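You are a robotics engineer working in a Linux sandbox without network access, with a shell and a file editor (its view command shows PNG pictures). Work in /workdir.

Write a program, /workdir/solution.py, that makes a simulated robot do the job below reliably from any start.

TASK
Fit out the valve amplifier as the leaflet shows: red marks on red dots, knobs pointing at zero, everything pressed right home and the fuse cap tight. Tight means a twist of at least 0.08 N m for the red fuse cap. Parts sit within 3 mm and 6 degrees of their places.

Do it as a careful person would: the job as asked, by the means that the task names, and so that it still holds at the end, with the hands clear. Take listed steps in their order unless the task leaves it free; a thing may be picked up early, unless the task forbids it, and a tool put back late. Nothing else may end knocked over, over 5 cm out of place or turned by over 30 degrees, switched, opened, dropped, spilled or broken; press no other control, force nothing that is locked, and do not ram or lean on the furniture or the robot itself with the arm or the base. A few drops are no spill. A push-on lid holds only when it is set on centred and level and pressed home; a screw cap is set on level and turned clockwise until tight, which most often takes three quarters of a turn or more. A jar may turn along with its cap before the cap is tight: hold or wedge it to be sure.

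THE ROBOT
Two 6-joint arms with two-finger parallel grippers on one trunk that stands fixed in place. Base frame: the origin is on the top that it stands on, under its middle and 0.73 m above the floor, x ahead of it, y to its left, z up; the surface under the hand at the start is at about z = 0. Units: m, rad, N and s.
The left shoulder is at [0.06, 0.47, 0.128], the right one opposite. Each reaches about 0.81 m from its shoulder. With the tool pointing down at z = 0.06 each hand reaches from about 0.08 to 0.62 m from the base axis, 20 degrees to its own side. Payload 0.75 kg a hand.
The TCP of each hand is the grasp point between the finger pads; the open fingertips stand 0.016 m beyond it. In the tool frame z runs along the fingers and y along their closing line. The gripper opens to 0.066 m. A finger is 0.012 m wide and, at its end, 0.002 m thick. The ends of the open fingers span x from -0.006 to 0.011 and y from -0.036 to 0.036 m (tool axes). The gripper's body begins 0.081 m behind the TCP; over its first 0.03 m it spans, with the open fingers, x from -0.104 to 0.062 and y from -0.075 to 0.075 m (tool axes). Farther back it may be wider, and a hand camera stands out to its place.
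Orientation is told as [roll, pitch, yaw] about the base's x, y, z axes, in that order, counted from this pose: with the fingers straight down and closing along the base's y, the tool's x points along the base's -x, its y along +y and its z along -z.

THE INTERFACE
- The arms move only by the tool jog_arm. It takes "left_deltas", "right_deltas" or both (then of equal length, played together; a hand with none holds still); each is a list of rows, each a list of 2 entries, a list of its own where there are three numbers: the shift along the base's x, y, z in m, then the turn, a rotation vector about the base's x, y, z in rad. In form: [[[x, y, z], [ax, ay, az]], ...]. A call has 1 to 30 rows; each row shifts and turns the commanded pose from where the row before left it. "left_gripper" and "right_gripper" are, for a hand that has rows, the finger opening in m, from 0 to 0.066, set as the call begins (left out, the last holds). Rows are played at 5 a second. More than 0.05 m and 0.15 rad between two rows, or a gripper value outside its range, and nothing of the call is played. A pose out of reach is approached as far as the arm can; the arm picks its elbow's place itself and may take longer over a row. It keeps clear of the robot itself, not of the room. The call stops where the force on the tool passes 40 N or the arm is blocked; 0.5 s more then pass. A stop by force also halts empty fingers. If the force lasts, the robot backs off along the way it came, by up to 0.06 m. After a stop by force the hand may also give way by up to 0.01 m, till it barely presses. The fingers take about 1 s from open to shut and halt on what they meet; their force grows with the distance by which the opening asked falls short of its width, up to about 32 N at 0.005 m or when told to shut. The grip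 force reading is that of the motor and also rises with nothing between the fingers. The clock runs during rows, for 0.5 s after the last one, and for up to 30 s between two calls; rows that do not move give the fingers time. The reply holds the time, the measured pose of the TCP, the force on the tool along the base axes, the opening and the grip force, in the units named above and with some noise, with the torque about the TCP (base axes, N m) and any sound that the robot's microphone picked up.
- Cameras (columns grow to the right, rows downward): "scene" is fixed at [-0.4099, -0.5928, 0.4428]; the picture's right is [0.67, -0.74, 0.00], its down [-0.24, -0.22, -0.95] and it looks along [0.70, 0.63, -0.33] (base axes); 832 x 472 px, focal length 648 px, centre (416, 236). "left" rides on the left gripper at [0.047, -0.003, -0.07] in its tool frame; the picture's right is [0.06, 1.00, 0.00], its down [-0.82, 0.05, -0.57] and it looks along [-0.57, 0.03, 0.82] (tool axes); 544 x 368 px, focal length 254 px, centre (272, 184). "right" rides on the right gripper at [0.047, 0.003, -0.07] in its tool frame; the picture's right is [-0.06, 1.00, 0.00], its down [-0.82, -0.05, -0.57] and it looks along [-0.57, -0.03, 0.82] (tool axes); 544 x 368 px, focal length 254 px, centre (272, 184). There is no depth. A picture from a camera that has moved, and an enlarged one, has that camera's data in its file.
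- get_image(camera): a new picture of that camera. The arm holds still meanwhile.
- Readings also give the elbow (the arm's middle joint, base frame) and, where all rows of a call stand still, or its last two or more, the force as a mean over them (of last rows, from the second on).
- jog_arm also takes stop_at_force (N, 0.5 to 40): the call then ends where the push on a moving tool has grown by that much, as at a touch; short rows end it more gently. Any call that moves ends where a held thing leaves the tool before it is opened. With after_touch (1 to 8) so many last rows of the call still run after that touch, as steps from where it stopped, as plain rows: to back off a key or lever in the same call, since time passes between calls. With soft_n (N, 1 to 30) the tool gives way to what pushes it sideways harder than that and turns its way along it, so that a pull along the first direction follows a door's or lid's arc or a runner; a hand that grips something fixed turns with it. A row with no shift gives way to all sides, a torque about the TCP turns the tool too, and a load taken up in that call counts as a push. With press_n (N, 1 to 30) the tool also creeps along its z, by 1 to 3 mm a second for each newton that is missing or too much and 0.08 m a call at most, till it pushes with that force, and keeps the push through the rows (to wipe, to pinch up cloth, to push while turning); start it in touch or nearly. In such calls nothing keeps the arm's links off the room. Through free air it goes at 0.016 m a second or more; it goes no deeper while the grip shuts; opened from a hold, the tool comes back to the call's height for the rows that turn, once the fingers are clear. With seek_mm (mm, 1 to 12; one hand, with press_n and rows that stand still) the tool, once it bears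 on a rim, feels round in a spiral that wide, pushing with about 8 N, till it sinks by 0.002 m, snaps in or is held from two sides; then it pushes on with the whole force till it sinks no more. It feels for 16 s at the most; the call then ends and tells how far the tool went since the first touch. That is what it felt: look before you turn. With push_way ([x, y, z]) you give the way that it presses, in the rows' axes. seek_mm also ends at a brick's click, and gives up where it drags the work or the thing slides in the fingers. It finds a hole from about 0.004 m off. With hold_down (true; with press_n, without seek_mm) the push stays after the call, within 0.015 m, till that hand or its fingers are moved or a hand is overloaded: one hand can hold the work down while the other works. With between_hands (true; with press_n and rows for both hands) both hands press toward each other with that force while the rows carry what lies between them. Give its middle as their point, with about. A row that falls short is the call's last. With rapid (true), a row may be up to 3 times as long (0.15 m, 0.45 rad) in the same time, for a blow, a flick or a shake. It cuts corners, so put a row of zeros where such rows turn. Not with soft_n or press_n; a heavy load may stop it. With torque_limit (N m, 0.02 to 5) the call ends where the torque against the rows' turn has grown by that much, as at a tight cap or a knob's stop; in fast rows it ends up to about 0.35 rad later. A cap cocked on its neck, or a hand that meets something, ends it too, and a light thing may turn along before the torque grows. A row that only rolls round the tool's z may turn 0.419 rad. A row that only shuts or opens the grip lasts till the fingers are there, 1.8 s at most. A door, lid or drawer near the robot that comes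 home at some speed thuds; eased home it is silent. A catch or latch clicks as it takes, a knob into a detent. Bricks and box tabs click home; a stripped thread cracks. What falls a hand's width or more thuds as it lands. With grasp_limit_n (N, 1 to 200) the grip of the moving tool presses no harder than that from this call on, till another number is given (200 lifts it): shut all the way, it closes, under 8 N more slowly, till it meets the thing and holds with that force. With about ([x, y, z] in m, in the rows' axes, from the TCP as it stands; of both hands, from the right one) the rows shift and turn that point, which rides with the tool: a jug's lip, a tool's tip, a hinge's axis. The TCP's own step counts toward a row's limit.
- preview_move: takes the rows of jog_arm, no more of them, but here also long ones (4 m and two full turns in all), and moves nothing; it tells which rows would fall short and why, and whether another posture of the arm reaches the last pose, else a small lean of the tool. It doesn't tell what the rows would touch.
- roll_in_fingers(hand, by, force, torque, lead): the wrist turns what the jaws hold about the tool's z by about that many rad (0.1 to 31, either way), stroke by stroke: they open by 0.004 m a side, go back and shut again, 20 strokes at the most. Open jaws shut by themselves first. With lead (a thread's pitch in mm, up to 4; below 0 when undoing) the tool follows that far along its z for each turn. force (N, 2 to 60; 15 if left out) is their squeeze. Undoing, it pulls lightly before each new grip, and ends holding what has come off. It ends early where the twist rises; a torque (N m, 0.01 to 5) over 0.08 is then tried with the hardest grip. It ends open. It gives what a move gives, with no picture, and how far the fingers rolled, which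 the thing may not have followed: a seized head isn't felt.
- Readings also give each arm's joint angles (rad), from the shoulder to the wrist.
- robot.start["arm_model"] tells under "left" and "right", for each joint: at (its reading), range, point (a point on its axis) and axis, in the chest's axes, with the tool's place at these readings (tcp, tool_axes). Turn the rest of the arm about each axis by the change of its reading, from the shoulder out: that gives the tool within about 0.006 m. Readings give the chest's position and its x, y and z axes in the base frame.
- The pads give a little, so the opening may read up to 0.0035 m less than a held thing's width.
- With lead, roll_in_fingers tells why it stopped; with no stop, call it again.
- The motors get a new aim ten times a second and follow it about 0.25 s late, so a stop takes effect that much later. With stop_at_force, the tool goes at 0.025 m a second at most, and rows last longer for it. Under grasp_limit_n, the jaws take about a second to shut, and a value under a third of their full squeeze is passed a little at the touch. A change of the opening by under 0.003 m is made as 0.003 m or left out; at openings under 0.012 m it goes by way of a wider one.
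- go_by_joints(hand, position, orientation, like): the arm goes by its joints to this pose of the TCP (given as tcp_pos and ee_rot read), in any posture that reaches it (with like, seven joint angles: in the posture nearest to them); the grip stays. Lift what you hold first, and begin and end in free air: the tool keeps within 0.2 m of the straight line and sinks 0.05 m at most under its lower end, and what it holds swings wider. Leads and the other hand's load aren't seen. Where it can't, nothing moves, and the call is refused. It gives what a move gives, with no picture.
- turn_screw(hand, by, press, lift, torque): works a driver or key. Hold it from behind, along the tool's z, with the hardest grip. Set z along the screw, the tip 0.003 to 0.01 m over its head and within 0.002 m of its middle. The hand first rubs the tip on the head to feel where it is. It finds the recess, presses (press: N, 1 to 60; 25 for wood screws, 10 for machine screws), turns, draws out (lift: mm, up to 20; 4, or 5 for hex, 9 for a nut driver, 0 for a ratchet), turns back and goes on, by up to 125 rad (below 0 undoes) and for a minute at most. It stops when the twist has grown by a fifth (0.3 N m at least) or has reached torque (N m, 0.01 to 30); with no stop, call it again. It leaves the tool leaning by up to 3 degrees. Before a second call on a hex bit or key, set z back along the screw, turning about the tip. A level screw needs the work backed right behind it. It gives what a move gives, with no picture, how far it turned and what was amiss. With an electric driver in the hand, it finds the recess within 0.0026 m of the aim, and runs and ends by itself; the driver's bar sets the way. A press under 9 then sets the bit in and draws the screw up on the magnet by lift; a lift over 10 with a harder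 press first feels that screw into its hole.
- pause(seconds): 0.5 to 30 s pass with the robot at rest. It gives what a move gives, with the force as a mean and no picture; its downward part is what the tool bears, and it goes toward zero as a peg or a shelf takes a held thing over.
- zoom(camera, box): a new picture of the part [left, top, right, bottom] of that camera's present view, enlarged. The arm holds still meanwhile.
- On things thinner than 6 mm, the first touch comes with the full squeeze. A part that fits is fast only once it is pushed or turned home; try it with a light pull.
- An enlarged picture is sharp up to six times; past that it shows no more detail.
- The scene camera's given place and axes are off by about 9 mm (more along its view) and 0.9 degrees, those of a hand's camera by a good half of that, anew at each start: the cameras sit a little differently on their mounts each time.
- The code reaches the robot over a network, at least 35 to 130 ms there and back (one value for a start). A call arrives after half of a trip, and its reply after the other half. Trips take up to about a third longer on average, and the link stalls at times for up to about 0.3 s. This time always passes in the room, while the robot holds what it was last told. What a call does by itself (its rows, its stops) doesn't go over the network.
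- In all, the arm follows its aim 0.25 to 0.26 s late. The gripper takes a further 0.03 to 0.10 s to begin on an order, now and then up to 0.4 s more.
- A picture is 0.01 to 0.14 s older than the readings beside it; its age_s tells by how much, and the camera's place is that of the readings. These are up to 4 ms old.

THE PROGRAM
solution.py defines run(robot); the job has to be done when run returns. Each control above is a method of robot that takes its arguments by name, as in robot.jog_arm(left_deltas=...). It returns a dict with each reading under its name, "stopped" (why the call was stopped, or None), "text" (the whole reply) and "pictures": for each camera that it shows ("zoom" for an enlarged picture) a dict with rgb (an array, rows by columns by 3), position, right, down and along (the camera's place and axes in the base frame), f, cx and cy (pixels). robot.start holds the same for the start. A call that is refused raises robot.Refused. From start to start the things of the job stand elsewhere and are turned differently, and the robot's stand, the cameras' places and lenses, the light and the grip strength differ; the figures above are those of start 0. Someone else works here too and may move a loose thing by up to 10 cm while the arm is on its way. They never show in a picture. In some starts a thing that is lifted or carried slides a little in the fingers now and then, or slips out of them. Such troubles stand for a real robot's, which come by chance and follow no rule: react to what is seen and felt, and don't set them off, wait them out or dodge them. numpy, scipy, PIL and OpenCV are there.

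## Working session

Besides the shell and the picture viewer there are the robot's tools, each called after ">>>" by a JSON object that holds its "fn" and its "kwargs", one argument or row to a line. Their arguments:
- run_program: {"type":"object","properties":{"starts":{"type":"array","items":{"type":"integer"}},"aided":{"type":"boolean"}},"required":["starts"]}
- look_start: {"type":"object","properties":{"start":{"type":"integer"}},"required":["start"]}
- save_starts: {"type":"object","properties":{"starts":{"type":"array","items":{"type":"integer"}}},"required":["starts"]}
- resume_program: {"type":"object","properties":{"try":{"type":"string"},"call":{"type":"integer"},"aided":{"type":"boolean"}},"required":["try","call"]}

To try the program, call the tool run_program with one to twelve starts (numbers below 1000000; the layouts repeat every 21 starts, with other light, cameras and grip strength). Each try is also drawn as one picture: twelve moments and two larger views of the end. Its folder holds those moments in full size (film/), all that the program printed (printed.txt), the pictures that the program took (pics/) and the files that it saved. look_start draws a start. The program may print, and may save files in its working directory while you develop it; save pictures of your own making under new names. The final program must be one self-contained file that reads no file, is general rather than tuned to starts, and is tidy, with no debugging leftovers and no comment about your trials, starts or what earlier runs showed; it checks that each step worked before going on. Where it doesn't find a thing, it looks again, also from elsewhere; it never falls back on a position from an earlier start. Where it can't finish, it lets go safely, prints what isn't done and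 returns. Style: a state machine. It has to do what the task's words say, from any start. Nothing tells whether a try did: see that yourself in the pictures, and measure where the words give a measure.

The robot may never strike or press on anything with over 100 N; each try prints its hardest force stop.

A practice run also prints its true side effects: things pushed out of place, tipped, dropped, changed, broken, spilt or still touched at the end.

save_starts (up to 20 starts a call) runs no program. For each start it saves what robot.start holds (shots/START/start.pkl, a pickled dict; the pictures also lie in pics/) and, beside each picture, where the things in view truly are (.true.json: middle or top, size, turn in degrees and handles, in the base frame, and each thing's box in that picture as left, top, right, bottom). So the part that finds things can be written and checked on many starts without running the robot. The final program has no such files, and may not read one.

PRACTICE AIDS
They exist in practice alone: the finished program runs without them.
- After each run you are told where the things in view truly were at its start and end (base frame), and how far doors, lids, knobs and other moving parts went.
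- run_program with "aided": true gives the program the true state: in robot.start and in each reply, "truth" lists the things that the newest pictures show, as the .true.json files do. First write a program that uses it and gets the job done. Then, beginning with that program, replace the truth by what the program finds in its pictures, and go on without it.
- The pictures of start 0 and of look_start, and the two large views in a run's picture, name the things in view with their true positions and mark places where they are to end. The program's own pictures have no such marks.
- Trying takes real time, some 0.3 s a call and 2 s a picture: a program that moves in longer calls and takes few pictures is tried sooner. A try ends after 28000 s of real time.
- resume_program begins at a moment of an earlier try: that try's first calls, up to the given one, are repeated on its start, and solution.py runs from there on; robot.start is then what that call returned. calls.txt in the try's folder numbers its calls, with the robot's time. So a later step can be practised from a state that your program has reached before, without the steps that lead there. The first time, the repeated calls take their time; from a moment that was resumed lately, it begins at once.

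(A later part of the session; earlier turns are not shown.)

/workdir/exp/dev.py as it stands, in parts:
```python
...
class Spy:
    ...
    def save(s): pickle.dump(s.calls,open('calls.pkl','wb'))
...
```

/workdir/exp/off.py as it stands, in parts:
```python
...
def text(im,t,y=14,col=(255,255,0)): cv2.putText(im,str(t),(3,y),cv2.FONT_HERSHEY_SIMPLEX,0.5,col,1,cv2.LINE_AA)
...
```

>>> {"fn": "run_program", "kwargs": {
  "starts": [1041,1042,1043,1044,1045,1046,1047,1048,1049,1050]
}}

```text
start 1041: the program ran to its end; ended at 1336 s after 873 calls; force stops 0; side effects: none; picture: runs/054_start1041/film.png
truly, at the start (base frame, m): amplifier chassis middle [0.364, 0.012, 0.048], turned -85.0 degrees; small valve middle [0.309, 0.285, 0.05], turned -71.0 degrees; small valve middle [0.308, 0.22, 0.05], turned -121.0 degrees; large valve middle [0.481, 0.257, 0.018], turned -4.0 degrees; blue can capacitor middle [0.137, 0.049, 0.017], turned 131.0 degrees; large cream knob middle [0.21, 0.196, 0.01], turned -156.0 degrees; small cream knob middle [0.18, -0.044, 0.01], turned -99.0 degrees; valve guard middle [0.497, -0.279, 0.032], turned 142.0 degrees; beech valve block middle [0.342, 0.252, 0.011], turned -91.0 degrees; beech fuse block middle [0.203, -0.179, 0.008], turned -58.0 degrees; leaflet middle [0.624, 0.046, 0.133], turned -90.0 degrees; green dotted key middle [0.415, -0.398, 0.009], turned -89.0 degrees; black key middle [0.27, -0.445, 0.015], turned -89.0 degrees; purple dotted key middle [0.415, -0.452, 0.009], turned -90.0 degrees
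truly, at the end (base frame, m): amplifier chassis middle [0.364, 0.012, 0.048], turned -85.0 degrees; small valve middle [0.385, 0.07, 0.08], turned -84.0 degrees; small valve middle [0.381, 0.118, 0.08], turned -85.0 degrees; large valve middle [0.389, 0.018, 0.089], turned -84.0 degrees; blue can capacitor middle [0.406, -0.04, 0.074], turned -85.0 degrees; red fuse cap middle [0.331, -0.103, 0.064], turned -156.0 degrees; large cream knob middle [0.311, 0.088, 0.06], turned -85.0 degrees; small cream knob middle [0.317, 0.018, 0.06], turned -84.0 degrees; valve guard middle [0.385, 0.067, 0.11], turned 95.0 degrees; black key middle [0.27, -0.445, 0.015], turned -89.0 degrees; black key middle [0.27, -0.5, 0.015], turned -92.0 degrees; black key middle [0.27, -0.555, 0.015], turned -86.0 degrees; purple dotted key middle [0.415, -0.452, 0.009], turned -90.0 degrees; green dotted key middle [0.415, -0.398, 0.009], turned -89.0 degrees; orange dotted key middle [0.415, -0.506, 0.009], turned -91.0 degrees; blue dotted key middle [0.415, -0.56, 0.009], turned -89.0 degrees
BRING: the guard has slid in the fingers
All parts are fitted.

start 1042: the program ran to its end; ended at 1384 s after 923 calls; force stops 0; side effects: none; picture: runs/054_start1042/film.png
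truly, at the start (base frame, m): amplifier chassis middle [0.32, 0.02, 0.048], turned -90.0 degrees; ceramic fuse middle [0.168, -0.1, 0.021], turned -128.0 degrees; small valve middle [0.18, 0.363, 0.015], turned -24.0 degrees; small valve middle [0.182, 0.171, 0.015], turned -151.0 degrees; large valve middle [0.377, 0.288, 0.059], turned -69.0 degrees; blue can capacitor middle [0.445, 0.117, 0.017], turned -22.0 degrees; red fuse cap middle [0.252, -0.268, 0.011], turned -9.0 degrees; large cream knob middle [0.113, -0.009, 0.01], turned 112.0 degrees; small cream knob middle [0.194, -0.024, 0.01], turned -107.0 degrees; valve guard middle [0.396, -0.254, 0.032], turned 115.0 degrees; beech valve block middle [0.331, 0.296, 0.011], turned -54.0 degrees; beech fuse block middle [0.168, -0.1, 0.008], turned -128.0 degrees; leaflet middle [0.584, 0.02, 0.133], turned -90.0 degrees; green dotted key middle [0.365, -0.398, 0.009], turned -89.0 degrees
truly, at the end (base frame, m): amplifier chassis middle [0.32, 0.02, 0.048], turned -90.0 degrees; small valve middle [0.346, 0.124, 0.08], turned -89.0 degrees; small valve middle [0.346, 0.076, 0.08], turned -89.0 degrees; large valve middle [0.346, 0.024, 0.089], turned -89.0 degrees; blue can capacitor middle [0.358, -0.036, 0.074], turned -90.0 degrees; red fuse cap middle [0.278, -0.092, 0.064], turned 52.0 degrees; large cream knob middle [0.274, 0.1, 0.06], turned -90.0 degrees; small cream knob middle [0.274, 0.03, 0.06], turned -90.0 degrees; valve guard middle [0.346, 0.073, 0.11], turned -90.0 degrees; purple dotted key middle [0.365, -0.452, 0.009], turned -90.0 degrees; green dotted key middle [0.365, -0.398, 0.009], turned -89.0 degrees; orange dotted key middle [0.365, -0.506, 0.009], turned -91.0 degrees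; beech valve block middle [0.331, 0.296, 0.011], turned -54.0 degrees; blue dotted key middle [0.365, -0.56, 0.009], turned -89.0 degrees; piano case middle [0.317, -0.72, 0.021], turned -90.0 degrees
All parts are fitted.

start 1043: the program ran to its end; ended at 1422 s after 976 calls; force stops 0; side effects: none; picture: runs/054_start1043/film.png
truly, at the start (base frame, m): amplifier chassis middle [0.25, -0.015, 0.048], turned 0.0 degrees; ceramic fuse middle [0.25, -0.229, 0.021], turned -62.0 degrees; small valve middle [0.111, 0.287, 0.015], turned -175.0 degrees; small valve middle [0.29, 0.246, 0.05], turned -110.0 degrees; large valve middle [0.406, 0.228, 0.018], turned 101.0 degrees; blue can capacitor middle [0.293, 0.134, 0.017], turned 136.0 degrees; red fuse cap middle [0.174, -0.249, 0.011], turned -36.0 degrees; small cream knob middle [0.162, 0.105, 0.01], turned -70.0 degrees; valve guard middle [0.398, -0.275, 0.032], turned 127.0 degrees; beech valve block middle [0.317, 0.284, 0.011], turned -80.0 degrees; beech fuse block middle [0.25, -0.229, 0.008], turned -62.0 degrees; leaflet middle [0.563, 0.061, 0.133], turned -90.0 degrees; green dotted key middle [0.365, -0.398, 0.009], turned -89.0 degrees
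truly, at the end (base frame, m): amplifier chassis middle [0.25, -0.015, 0.048], turned 0.0 degrees; small valve middle [0.194, 0.011, 0.08], turned 0.0 degrees; small valve middle [0.146, 0.011, 0.08], turned 1.0 degrees; large valve middle [0.246, 0.011, 0.089], turned 1.0 degrees; blue can capacitor middle [0.306, 0.023, 0.074], turned 0.0 degrees; red fuse cap middle [0.363, -0.056, 0.064], turned 10.0 degrees; large cream knob middle [0.171, -0.061, 0.06], turned 0.0 degrees; small cream knob middle [0.241, -0.061, 0.06], turned 1.0 degrees; valve guard middle [0.197, 0.011, 0.11], turned -180.0 degrees; black key middle [0.22, -0.445, 0.015], turned -89.0 degrees; black key middle [0.22, -0.5, 0.015], turned -92.0 degrees; purple dotted key middle [0.365, -0.452, 0.009], turned -90.0 degrees; black key middle [0.22, -0.555, 0.015], turned -86.0 degrees; green dotted key middle [0.365, -0.398, 0.009], turned -89.0 degrees; orange dotted key middle [0.365, -0.506, 0.009], turned -91.0 degrees; blue dotted key middle [0.365, -0.56, 0.009], turned -89.0 degrees
LOCATE: the small valve has to be looked for
LOCATE: the small valve has to be looked for
All parts are fitted.

start 1044: the program ran to its end; ended at 1386 s after 948 calls; force stops 0; side effects: none; picture: runs/054_start1044/film.png
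truly, at the start (base frame, m): amplifier chassis middle [0.368, -0.073, 0.048], turned 0.0 degrees; ceramic fuse middle [0.375, -0.223, 0.021], turned -92.0 degrees; small valve middle [0.171, 0.263, 0.015], turned -83.0 degrees; small valve middle [0.244, 0.254, 0.015], turned -166.0 degrees; large valve middle [0.474, 0.257, 0.018], turned -3.0 degrees; blue can capacitor middle [0.439, 0.378, 0.017], turned -91.0 degrees; red fuse cap middle [0.174, -0.169, 0.011], turned 66.0 degrees; large cream knob middle [0.29, 0.155, 0.01], turned -84.0 degrees; small cream knob middle [0.143, 0.081, 0.01], turned 147.0 degrees; valve guard middle [0.232, -0.325, 0.032], turned -18.0 degrees; beech valve block middle [0.355, 0.27, 0.011], turned -90.0 degrees; beech fuse block middle [0.375, -0.223, 0.008], turned -92.0 degrees; leaflet middle [0.634, 0.02, 0.133], turned -90.0 degrees; green dotted key middle [0.415, -0.398, 0.009], turned -89.0 degrees
truly, at the end (base frame, m): amplifier chassis middle [0.368, -0.073, 0.048], turned 0.0 degrees; ceramic fuse middle [0.48, -0.115, 0.053], turned -161.0 degrees; small valve middle [0.264, -0.048, 0.08], turned 1.0 degrees; small valve middle [0.312, -0.047, 0.08], turned 0.0 degrees; large valve middle [0.364, -0.047, 0.089], turned 1.0 degrees; blue can capacitor middle [0.424, -0.035, 0.074], turned 0.0 degrees; red fuse cap middle [0.48, -0.115, 0.064], turned -68.0 degrees; large cream knob middle [0.288, -0.12, 0.06], turned 0.0 degrees; small cream knob middle [0.358, -0.119, 0.06], turned 0.0 degrees; valve guard middle [0.315, -0.047, 0.11], turned -180.0 degrees; black key middle [0.27, -0.445, 0.015], turned -89.0 degrees; black key middle [0.27, -0.5, 0.015], turned -92.0 degrees; black key middle [0.27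, -0.555, 0.015], turned -86.0 degrees; purple dotted key middle [0.415, -0.452, 0.009], turned -90.0 degrees; green dotted key middle [0.415, -0.398, 0.009], turned -89.0 degrees; orange dotted key middle [0.415, -0.506, 0.009], turned -91.0 degrees
TAKE: the right arm was held up: out of reach
All parts are fitted.

start 1045: the program ran to its end; ended at 1349 s after 917 calls; force stops 0; side effects: none; picture: runs/054_start1045/film.png
truly, at the start (base frame, m): amplifier chassis middle [0.341, 0.022, 0.048], turned -91.0 degrees; small valve middle [0.149, 0.25, 0.015], turned 5.0 degrees; small valve middle [0.214, 0.202, 0.015], turned -176.0 degrees; large valve middle [0.338, 0.237, 0.059], turned -105.0 degrees; blue can capacitor middle [0.376, 0.391, 0.017], turned -59.0 degrees; red fuse cap middle [0.31, -0.311, 0.011], turned -2.0 degrees; large cream knob middle [0.086, 0.103, 0.01], turned -68.0 degrees; small cream knob middle [0.185, 0.01, 0.01], turned -120.0 degrees; valve guard middle [0.459, -0.259, 0.032], turned 60.0 degrees; beech valve block middle [0.305, 0.27, 0.011], turned -90.0 degrees; beech fuse block middle [0.203, -0.221, 0.008], turned -106.0 degrees; leaflet middle [0.575, 0.089, 0.133], turned -92.0 degrees; green dotted key middle [0.365, -0.398, 0.009], turned -89.0 degrees; purple dotted key middle [0.365, -0.452, 0.009], turned -90.0 degrees; black key middle [0.22, -0.445, 0.015], turned -89.0 degrees
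truly, at the end (base frame, m): amplifier chassis middle [0.341, 0.022, 0.048], turned -91.0 degrees; small valve middle [0.368, 0.077, 0.08], turned -90.0 degrees; small valve middle [0.369, 0.125, 0.08], turned -91.0 degrees; large valve middle [0.367, 0.025, 0.089], turned -90.0 degrees; blue can capacitor middle [0.379, -0.035, 0.074], turned -91.0 degrees; red fuse cap middle [0.298, -0.09, 0.064], turned -3.0 degrees; large cream knob middle [0.296, 0.102, 0.06], turned -90.0 degrees; small cream knob middle [0.295, 0.032, 0.06], turned -91.0 degrees; valve guard middle [0.368, 0.074, 0.11], turned -91.0 degrees; black key middle [0.22, -0.445, 0.015], turned -89.0 degrees; black key middle [0.22, -0.5, 0.015], turned -92.0 degrees; purple dotted key middle [0.365, -0.452, 0.009], turned -90.0 degrees; black key middle [0.22, -0.555, 0.015], turned -86.0 degrees; green dotted key middle [0.365, -0.398, 0.009], turned -89.0 degrees; orange dotted key middle [0.365, -0.506, 0.009], turned -91.0 degrees; blue dotted key middle [0.365, -0.56, 0.009], turned -89.0 degrees
All parts are fitted.

start 1046: the program ran to its end; ended at 1481 s after 1032 calls; force stops 1, the hardest at 40 N; side effects: none; picture: runs/054_start1046/film.png
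truly, at the start (base frame, m): amplifier chassis middle [0.362, 0.009, 0.048], turned -90.0 degrees; ceramic fuse middle [0.226, -0.199, 0.021], turned -75.0 degrees; small valve middle [0.385, 0.405, 0.015], turned 122.0 degrees; small valve middle [0.272, 0.237, 0.05], turned -120.0 degrees; large valve middle [0.406, 0.265, 0.018], turned 176.0 degrees; blue can capacitor middle [0.109, 0.317, 0.017], turned 160.0 degrees; red fuse cap middle [0.244, -0.265, 0.011], turned 40.0 degrees; large cream knob middle [0.154, 0.086, 0.01], turned 47.0 degrees; small cream knob middle [0.113, 0.158, 0.01], turned -108.0 degrees; valve guard middle [0.373, -0.283, 0.032], turned -85.0 degrees; beech fuse block middle [0.226, -0.199, 0.008], turned -75.0 degrees; leaflet middle [0.567, 0.034, 0.133], turned -91.0 degrees; beech valve block middle [0.305, 0.27, 0.011], turned -90.0 degrees; green dotted key middle [0.365, -0.398, 0.009], turned -89.0 degrees
truly, at the end (base frame, m): amplifier chassis middle [0.362, 0.009, 0.048], turned -90.0 degrees; small valve middle [0.388, 0.064, 0.08], turned -89.0 degrees; small valve middle [0.389, 0.112, 0.08], turned -90.0 degrees; large valve middle [0.388, 0.013, 0.089], turned -90.0 degrees; blue can capacitor middle [0.4, -0.047, 0.074], turned -90.0 degrees; red fuse cap middle [0.32, -0.103, 0.064], turned 40.0 degrees; large cream knob middle [0.317, 0.089, 0.06], turned -90.0 degrees; small cream knob middle [0.316, 0.019, 0.06], turned -88.0 degrees; valve guard middle [0.388, 0.061, 0.11], turned -90.0 degrees; black key middle [0.22, -0.445, 0.015], turned -89.0 degrees; black key middle [0.22, -0.5, 0.015], turned -92.0 degrees; purple dotted key middle [0.365, -0.452, 0.009], turned -90.0 degrees; black key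 middle [0.22, -0.555, 0.015], turned -86.0 degrees; green dotted key middle [0.365, -0.398, 0.009], turned -89.0 degrees; orange dotted key middle [0.365, -0.506, 0.009], turned -91.0 degrees; blue dotted key middle [0.365, -0.56, 0.009], turned -89.0 degrees
All parts are fitted.

start 1047: the program ran to its end; ended at 1289 s after 838 calls; force stops 0; side effects: none; picture: runs/054_start1047/film.png
truly, at the start (base frame, m): amplifier chassis middle [0.275, 0.038, 0.048], turned 89.0 degrees; ceramic fuse middle [0.143, -0.122, 0.021], turned -55.0 degrees; small valve middle [0.135, 0.244, 0.015], turned 123.0 degrees; small valve middle [0.272, 0.237, 0.05], turned -120.0 degrees; large valve middle [0.407, 0.245, 0.018], turned -24.0 degrees; blue can capacitor middle [0.406, 0.078, 0.017], turned 14.0 degrees; red fuse cap middle [0.174, -0.286, 0.011], turned 147.0 degrees; small cream knob middle [0.158, 0.129, 0.01], turned -95.0 degrees; valve guard middle [0.368, -0.278, 0.032], turned 71.0 degrees; leaflet middle [0.574, 0.072, 0.133], turned -92.0 degrees; beech fuse block middle [0.143, -0.122, 0.008], turned -55.0 degrees; beech valve block middle [0.305, 0.27, 0.011], turned -90.0 degrees; green dotted key middle [0.365, -0.398, 0.009], turned -89.0 degrees
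truly, at the end (base frame, m): amplifier chassis middle [0.275, 0.038, 0.048], turned 89.0 degrees; small valve middle [0.248, -0.018, 0.08], turned 88.0 degrees; small valve middle [0.247, -0.066, 0.08], turned 88.0 degrees; large valve middle [0.249, 0.034, 0.089], turned 88.0 degrees; blue can capacitor middle [0.238, 0.095, 0.074], turned 89.0 degrees; red fuse cap middle [0.319, 0.149, 0.064], turned -151.0 degrees; large cream knob middle [0.319, -0.043, 0.06], turned 89.0 degrees; small cream knob middle [0.321, 0.027, 0.06], turned 89.0 degrees; valve guard middle [0.248, -0.015, 0.11], turned 89.0 degrees; black key middle [0.22, -0.445, 0.015], turned -89.0 degrees; black key middle [0.22, -0.5, 0.015], turned -92.0 degrees; purple dotted key middle [0.365, -0.452, 0.009], turned -90.0 degrees; green dotted key middle [0.365, -0.398, 0.009], turned -89.0 degrees; black key middle [0.22, -0.555, 0.015], turned -86.0 degrees; orange dotted key middle [0.365, -0.506, 0.009], turned -91.0 degrees; blue dotted key middle [0.365, -0.56, 0.009], turned -89.0 degrees
All parts are fitted.

start 1048: the program ran to its end; ended at 1518 s after 996 calls; force stops 0; side effects: none; picture: runs/054_start1048/film.png
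truly, at the start (base frame, m): amplifier chassis middle [0.299, 0.033, 0.048], turned -93.0 degrees; ceramic fuse middle [0.236, -0.184, 0.021], turned -81.0 degrees; small valve middle [0.165, 0.326, 0.015], turned -96.0 degrees; small valve middle [0.272, 0.237, 0.05], turned -120.0 degrees; large valve middle [0.442, 0.245, 0.018], turned 84.0 degrees; blue can capacitor middle [0.44, 0.046, 0.017], turned -51.0 degrees; large cream knob middle [0.1, 0.058, 0.01], turned -7.0 degrees; small cream knob middle [0.166, -0.015, 0.01], turned -123.0 degrees; valve guard middle [0.386, -0.245, 0.032], turned -98.0 degrees; beech valve block middle [0.305, 0.27, 0.011], turned -90.0 degrees; leaflet middle [0.584, 0.02, 0.133], turned -90.0 degrees; beech fuse block middle [0.236, -0.184, 0.008], turned -81.0 degrees; green dotted key middle [0.365, -0.398, 0.009], turned -89.0 degrees
truly, at the end (base frame, m): amplifier chassis middle [0.299, 0.033, 0.048], turned -93.0 degrees; small valve middle [0.328, 0.088, 0.08], turned -94.0 degrees; small valve middle [0.33, 0.135, 0.08], turned -92.0 degrees; large valve middle [0.326, 0.035, 0.089], turned -93.0 degrees; blue can capacitor middle [0.335, -0.025, 0.074], turned -93.0 degrees; red fuse cap middle [0.252, -0.077, 0.064], turned 109.0 degrees; large cream knob middle [0.257, 0.115, 0.06], turned -92.0 degrees; small cream knob middle [0.254, 0.045, 0.06], turned -92.0 degrees; valve guard middle [0.328, 0.084, 0.11], turned -93.0 degrees; black key middle [0.22, -0.445, 0.015], turned -89.0 degrees; black key middle [0.22, -0.5, 0.015], turned -92.0 degrees; purple dotted key middle [0.365, -0.452, 0.009], turned -90.0 degrees; black key middle [0.22, -0.555, 0.015], turned -86.0 degrees; green dotted key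 middle [0.365, -0.398, 0.009], turned -89.0 degrees; orange dotted key middle [0.365, -0.506, 0.009], turned -91.0 degrees; blue dotted key middle [0.365, -0.56, 0.009], turned -89.0 degrees
All parts are fitted.

start 1049: the program ran to its end; ended at 1714 s after 1168 calls; force stops 0; side effects: none; picture: runs/054_start1049/film.png
truly, at the start (base frame, m): amplifier chassis middle [0.297, 0.028, 0.048], turned 177.0 degrees; small valve middle [0.37, 0.362, 0.05], turned -110.0 degrees; small valve middle [0.215, 0.295, 0.015], turned 131.0 degrees; large valve middle [0.325, 0.158, 0.018], turned -109.0 degrees; blue can capacitor middle [0.132, 0.306, 0.017], turned 120.0 degrees; red fuse cap middle [0.196, -0.212, 0.011], turned 144.0 degrees; large cream knob middle [0.166, 0.201, 0.01], turned -139.0 degrees; small cream knob middle [0.069, 0.086, 0.01], turned 5.0 degrees; valve guard middle [0.324, -0.228, 0.032], turned -96.0 degrees; beech fuse block middle [0.225, -0.12, 0.008], turned -94.0 degrees; leaflet middle [0.578, -0.027, 0.133], turned -91.0 degrees; beech valve block middle [0.374, 0.315, 0.011], turned -130.0 degrees; green dotted key middle [0.365, -0.398, 0.009], turned -89.0 degrees
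truly, at the end (base frame, m): amplifier chassis middle [0.297, 0.028, 0.048], turned 177.0 degrees; small valve middle [0.4, -0.003, 0.08], turned 177.0 degrees; small valve middle [0.352, -0.001, 0.08], turned 176.0 degrees; large valve middle [0.3, 0.002, 0.089], turned 176.0 degrees; blue can capacitor middle [0.239, -0.007, 0.074], turned 177.0 degrees; red fuse cap middle [0.188, 0.076, 0.064], turned 22.0 degrees; large cream knob middle [0.38, 0.07, 0.06], turned 177.0 degrees; small cream knob middle [0.31, 0.074, 0.06], turned 177.0 degrees; valve guard middle [0.349, -0.001, 0.11], turned 177.0 degrees; black key middle [0.22, -0.445, 0.015], turned -89.0 degrees; black key middle [0.22, -0.5, 0.015], turned -92.0 degrees; purple dotted key middle [0.365, -0.452, 0.009], turned -90.0 degrees; black key middle [0.22, -0.555, 0.015], turned -86.0 degrees; green dotted key middle [0.365, -0.398, 0.009], turned -89.0 degrees; orange dotted key middle [0.365, -0.506, 0.009], turned -91.0 degrees; blue dotted key middle [0.365, -0.56, 0.009], turned -89.0 degrees
LOCATE: the small valve has to be looked for
All parts are fitted.

start 1050: the program ran to its end; ended at 1295 s after 879 calls; force stops 0; side effects: none; picture: runs/054_start1050/film.png
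truly, at the start (base frame, m): amplifier chassis middle [0.266, -0.027, 0.048], turned 5.0 degrees; ceramic fuse middle [0.212, -0.198, 0.021], turned -58.0 degrees; small valve middle [0.262, 0.395, 0.015], turned -65.0 degrees; small valve middle [0.2, 0.278, 0.015], turned -8.0 degrees; large valve middle [0.355, 0.233, 0.059], turned -102.0 degrees; blue can capacitor middle [0.47, 0.301, 0.017], turned -174.0 degrees; large cream knob middle [0.06, 0.183, 0.01], turned -142.0 degrees; small cream knob middle [0.109, 0.122, 0.01], turned 1.0 degrees; valve guard middle [0.38, -0.244, 0.032], turned 57.0 degrees; beech valve block middle [0.321, 0.265, 0.011], turned -87.0 degrees; beech fuse block middle [0.212, -0.198, 0.008], turned -58.0 degrees; leaflet middle [0.584, 0.02, 0.133], turned -90.0 degrees; green dotted key middle [0.365, -0.398, 0.009], turned -89.0 degrees
truly, at the end (base frame, m): amplifier chassis middle [0.266, -0.027, 0.048], turned 5.0 degrees; small valve middle [0.208, -0.006, 0.08], turned 5.0 degrees; small valve middle [0.16, -0.009, 0.08], turned 5.0 degrees; large valve middle [0.26, -0.001, 0.089], turned 5.0 degrees; blue can capacitor middle [0.319, 0.015, 0.074], turned 5.0 degrees; red fuse cap middle [0.381, -0.06, 0.064], turned -158.0 degrees; large cream knob middle [0.19, -0.079, 0.06], turned 4.0 degrees; small cream knob middle [0.259, -0.074, 0.06], turned 5.0 degrees; valve guard middle [0.211, -0.005, 0.11], turned -175.0 degrees; black key middle [0.22, -0.445, 0.015], turned -89.0 degrees; black key middle [0.22, -0.5, 0.015], turned -92.0 degrees; purple dotted key middle [0.365, -0.452, 0.009], turned -90.0 degrees; green dotted key middle [0.365, -0.398, 0.009], turned -89.0 degrees; black key middle [0.22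, -0.555, 0.015], turned -86.0 degrees; orange dotted key middle [0.365, -0.506, 0.009], turned -91.0 degrees; blue dotted key middle [0.365, -0.56, 0.009], turned -89.0 degrees
TAKE: the large knob does not show before the fingers
LOCATE: the large knob has to be looked for
All parts are fitted.
```

```bash
cd /workdir && cmp solution.py bak/solution_053.py && echo same && wc -l solution.py && ls runs | tail -15 && ls runs/054_start1046 && python3 -m py_compile solution.py && echo compiled
```

```text
same
3279 solution.py
053_start1036
053_start1037
053_start1038
053_start1039
053_start1040
054_start1041
054_start1042
054_start1043
054_start1044
054_start1045
054_start1046
054_start1047
054_start1048
054_start1049
054_start1050
calls.txt
film
film.png
pics
printed.txt
solution.py
compiled
```

```bash
cd /workdir && cat runs/054_start1046/printed.txt | head -80; grep -n -i "force\|stop" runs/054_start1046/calls.txt | head -40
```

```text
All parts are fitted.
```

View /workdir/runs/054_start1046/film.png

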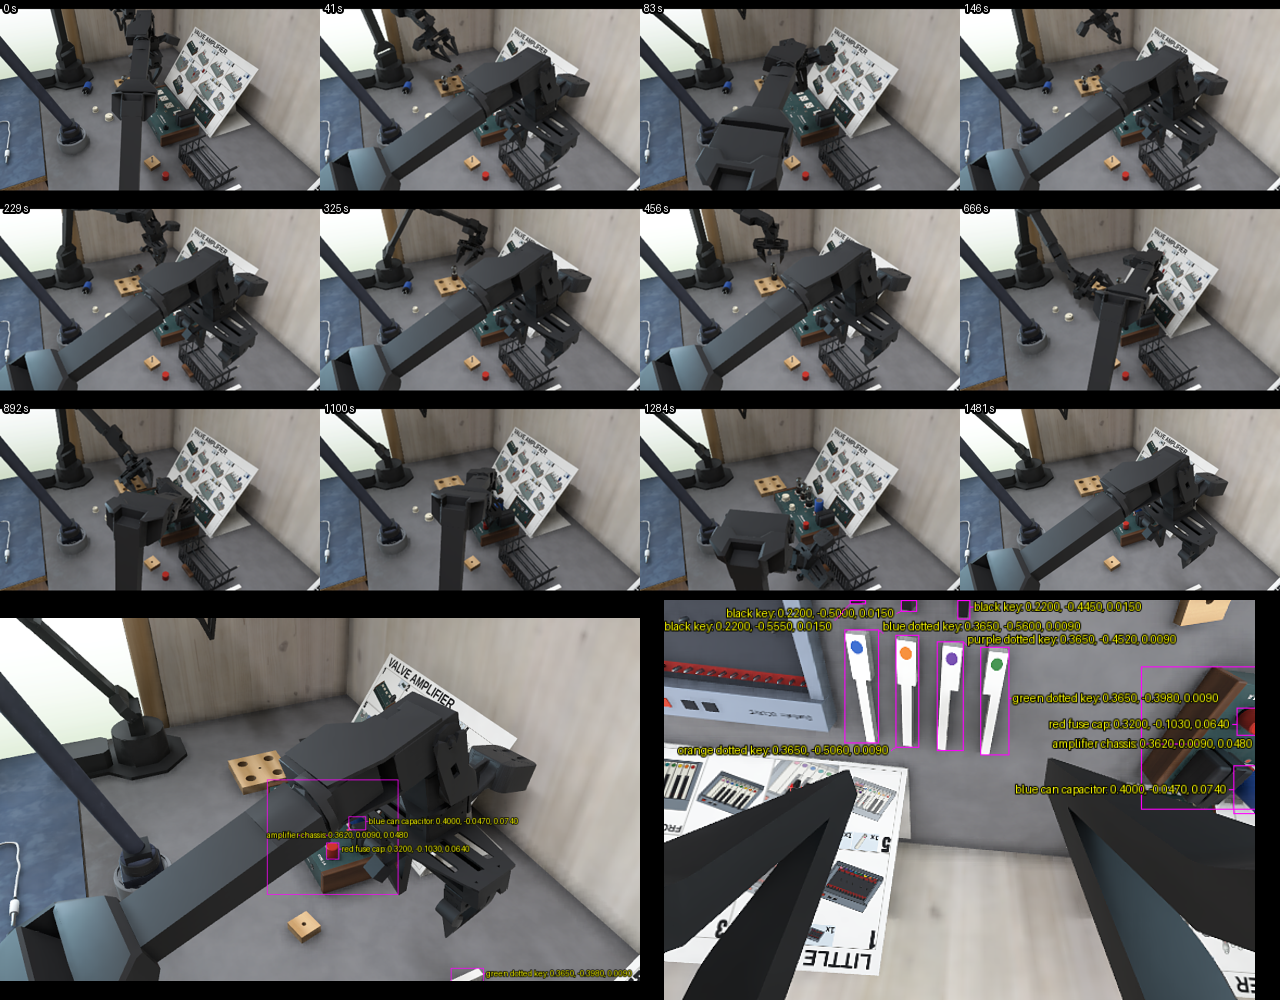

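```bash
cd /workdir && head -30 runs/054_start1046/calls.txt; wc -l runs/054_start1046/calls.txt; for s in 1041 1042 1043 1044 1045 1046 1047 1048 1049 1050; do echo "== $s"; cat runs/054_start$s/printed.txt; cmp runs/054_start$s/solution.py solution.py; done
```

```text
1 0.1 s preview_move
2 3.0 s jog_arm
3 3.1 s preview_move
4 7.8 s jog_arm
5 7.9 s get_image
6 9.7 s zoom
7 9.8 s preview_move
8 16.4 s jog_arm
9 17.9 s jog_arm
10 18.0 s zoom
11 19.8 s preview_move
12 22.0 s jog_arm
13 22.1 s zoom
14 24.0 s preview_move
15 26.3 s jog_arm
16 26.4 s zoom
17 28.3 s preview_move
18 35.0 s jog_arm
19 36.0 s jog_arm
20 36.0 s zoom
21 38.1 s preview_move
22 40.9 s jog_arm
23 40.9 s zoom
24 43.0 s preview_move
25 45.1 s jog_arm
26 45.2 s zoom
27 47.1 s preview_move
28 53.9 s jog_arm
29 56.0 s jog_arm
30 56.1 s zoom
1032 runs/054_start1046/calls.txt
== 1041
BRING: the guard has slid in the fingers
All parts are fitted.
== 1042
All parts are fitted.
== 1043
LOCATE: the small valve has to be looked for
LOCATE: the small valve has to be looked for
All parts are fitted.
== 1044
TAKE: the right arm was held up: out of reach
All parts are fitted.
== 1045
All parts are fitted.
== 1046
All parts are fitted.
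== 1047
All parts are fitted.
== 1048
All parts are fitted.
== 1049
LOCATE: the small valve has to be looked for
All parts are fitted.
== 1050
TAKE: the large knob does not show before the fingers
LOCATE: the large knob has to be looked for
All parts are fitted.
```

```bash
cd /workdir && python3 - <<'E'
import glob
from PIL import Image, ImageDraw
W,H=520,352
sheet=Image.new('RGB',(W*4,H*3))
for i,s in enumerate(range(1041,1051)):
    fs=sorted(glob.glob(f'runs/054_start{s}/pics/*.png')+glob.glob(f'runs/054_start{s}/pics/*.jpg'))
    print(s,len(fs),fs[-3:])
    if not fs: continue
    im=Image.open(fs[-1]).convert('RGB').resize((W,H))
    ImageDraw.Draw(im).text((5,5),str(s),fill=(255,255,0))
    sheet.paste(im,((i%4)*W,(i//4)*H))
sheet.save('/tmp/ends054.png')
E
```

```text
1041 193 ['runs/054_start1041/pics/907_zoom.png', 'runs/054_start1041/pics/925_zoom.png', 'runs/054_start1041/pics/926_zoom.png']
1042 196 ['runs/054_start1042/pics/955_zoom.png', 'runs/054_start1042/pics/975_zoom.png', 'runs/054_start1042/pics/976_zoom.png']
1043 227 ['runs/054_start1043/pics/995_right.png', 'runs/054_start1043/pics/996_right.png', 'runs/054_start1043/pics/999_right.png']
1044 213 ['runs/054_start1044/pics/977_zoom.png', 'runs/054_start1044/pics/983_zoom.png', 'runs/054_start1044/pics/984_zoom.png']
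1045 203 ['runs/054_start1045/pics/954_zoom.png', 'runs/054_start1045/pics/971_zoom.png', 'runs/054_start1045/pics/972_zoom.png']
1046 217 ['runs/054_start1046/pics/991_zoom.png', 'runs/054_start1046/pics/998_left.png', 'runs/054_start1046/pics/999_zoom.png']
1047 182 ['runs/054_start1047/pics/869_zoom.png', 'runs/054_start1047/pics/888_zoom.png', 'runs/054_start1047/pics/889_zoom.png']
1048 217 ['runs/054_start1048/pics/993_right.png', 'runs/054_start1048/pics/997_right.png', 'runs/054_start1048/pics/998_right.png']
1049 262 ['runs/054_start1049/pics/891_zoom.png', 'runs/054_start1049/pics/892_zoom.png', 'runs/054_start1049/pics/897_zoom.png']
1050 195 ['runs/054_start1050/pics/910_zoom.png', 'runs/054_start1050/pics/929_zoom.png', 'runs/054_start1050/pics/930_zoom.png']
```

```bash
cd /workdir && python3 - <<'E'
import glob,os
from PIL import Image, ImageDraw
W,H=520,352
sheet=Image.new('RGB',(W*4,H*3))
for i,s in enumerate(range(1041,1051)):
    fs=sorted(glob.glob(f'runs/054_start{s}/pics/*.png'),key=lambda f:int(os.path.basename(f).split('_')[0]))
    print(s,[os.path.basename(f) for f in fs[-3:]])
    im=Image.open(fs[-1]).convert('RGB').resize((W,H))
    ImageDraw.Draw(im).text((5,5),str(s),fill=(255,255,0))
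    sheet.paste(im,((i%4)*W,(i//4)*H))
sheet.save('/tmp/ends054.png')
E
```

```text
1041 ['907_zoom.png', '925_zoom.png', '926_zoom.png']
1042 ['955_zoom.png', '975_zoom.png', '976_zoom.png']
1043 ['1010_zoom.png', '1029_zoom.png', '1030_zoom.png']
1044 ['984_zoom.png', '1000_zoom.png', '1001_zoom.png']
1045 ['954_zoom.png', '971_zoom.png', '972_zoom.png']
1046 ['1056_zoom.png', '1085_zoom.png', '1086_zoom.png']
1047 ['869_zoom.png', '888_zoom.png', '889_zoom.png']
1048 ['1033_zoom.png', '1050_zoom.png', '1051_zoom.png']
1049 ['1206_zoom.png', '1225_zoom.png', '1226_zoom.png']
1050 ['910_zoom.png', '929_zoom.png', '930_zoom.png']
```

View /tmp/ends054.png

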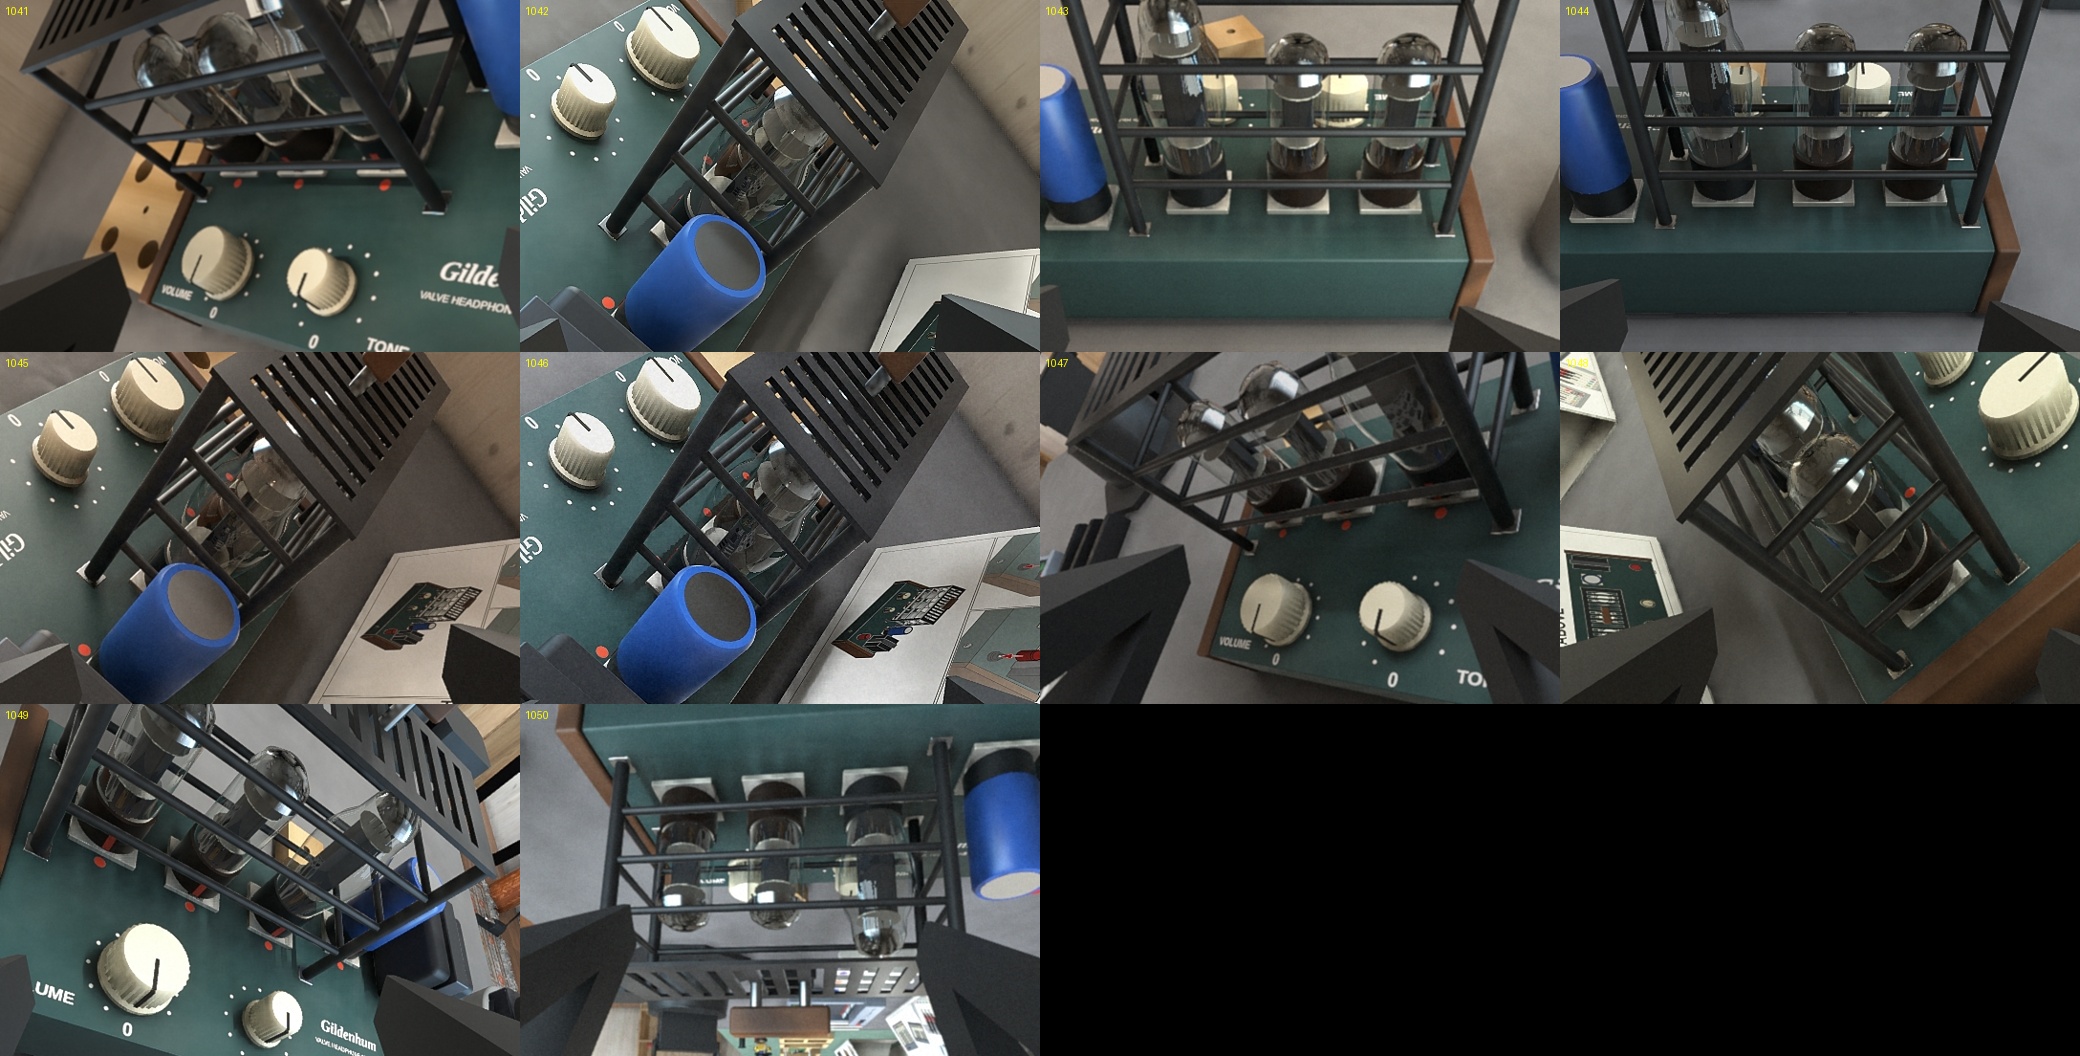

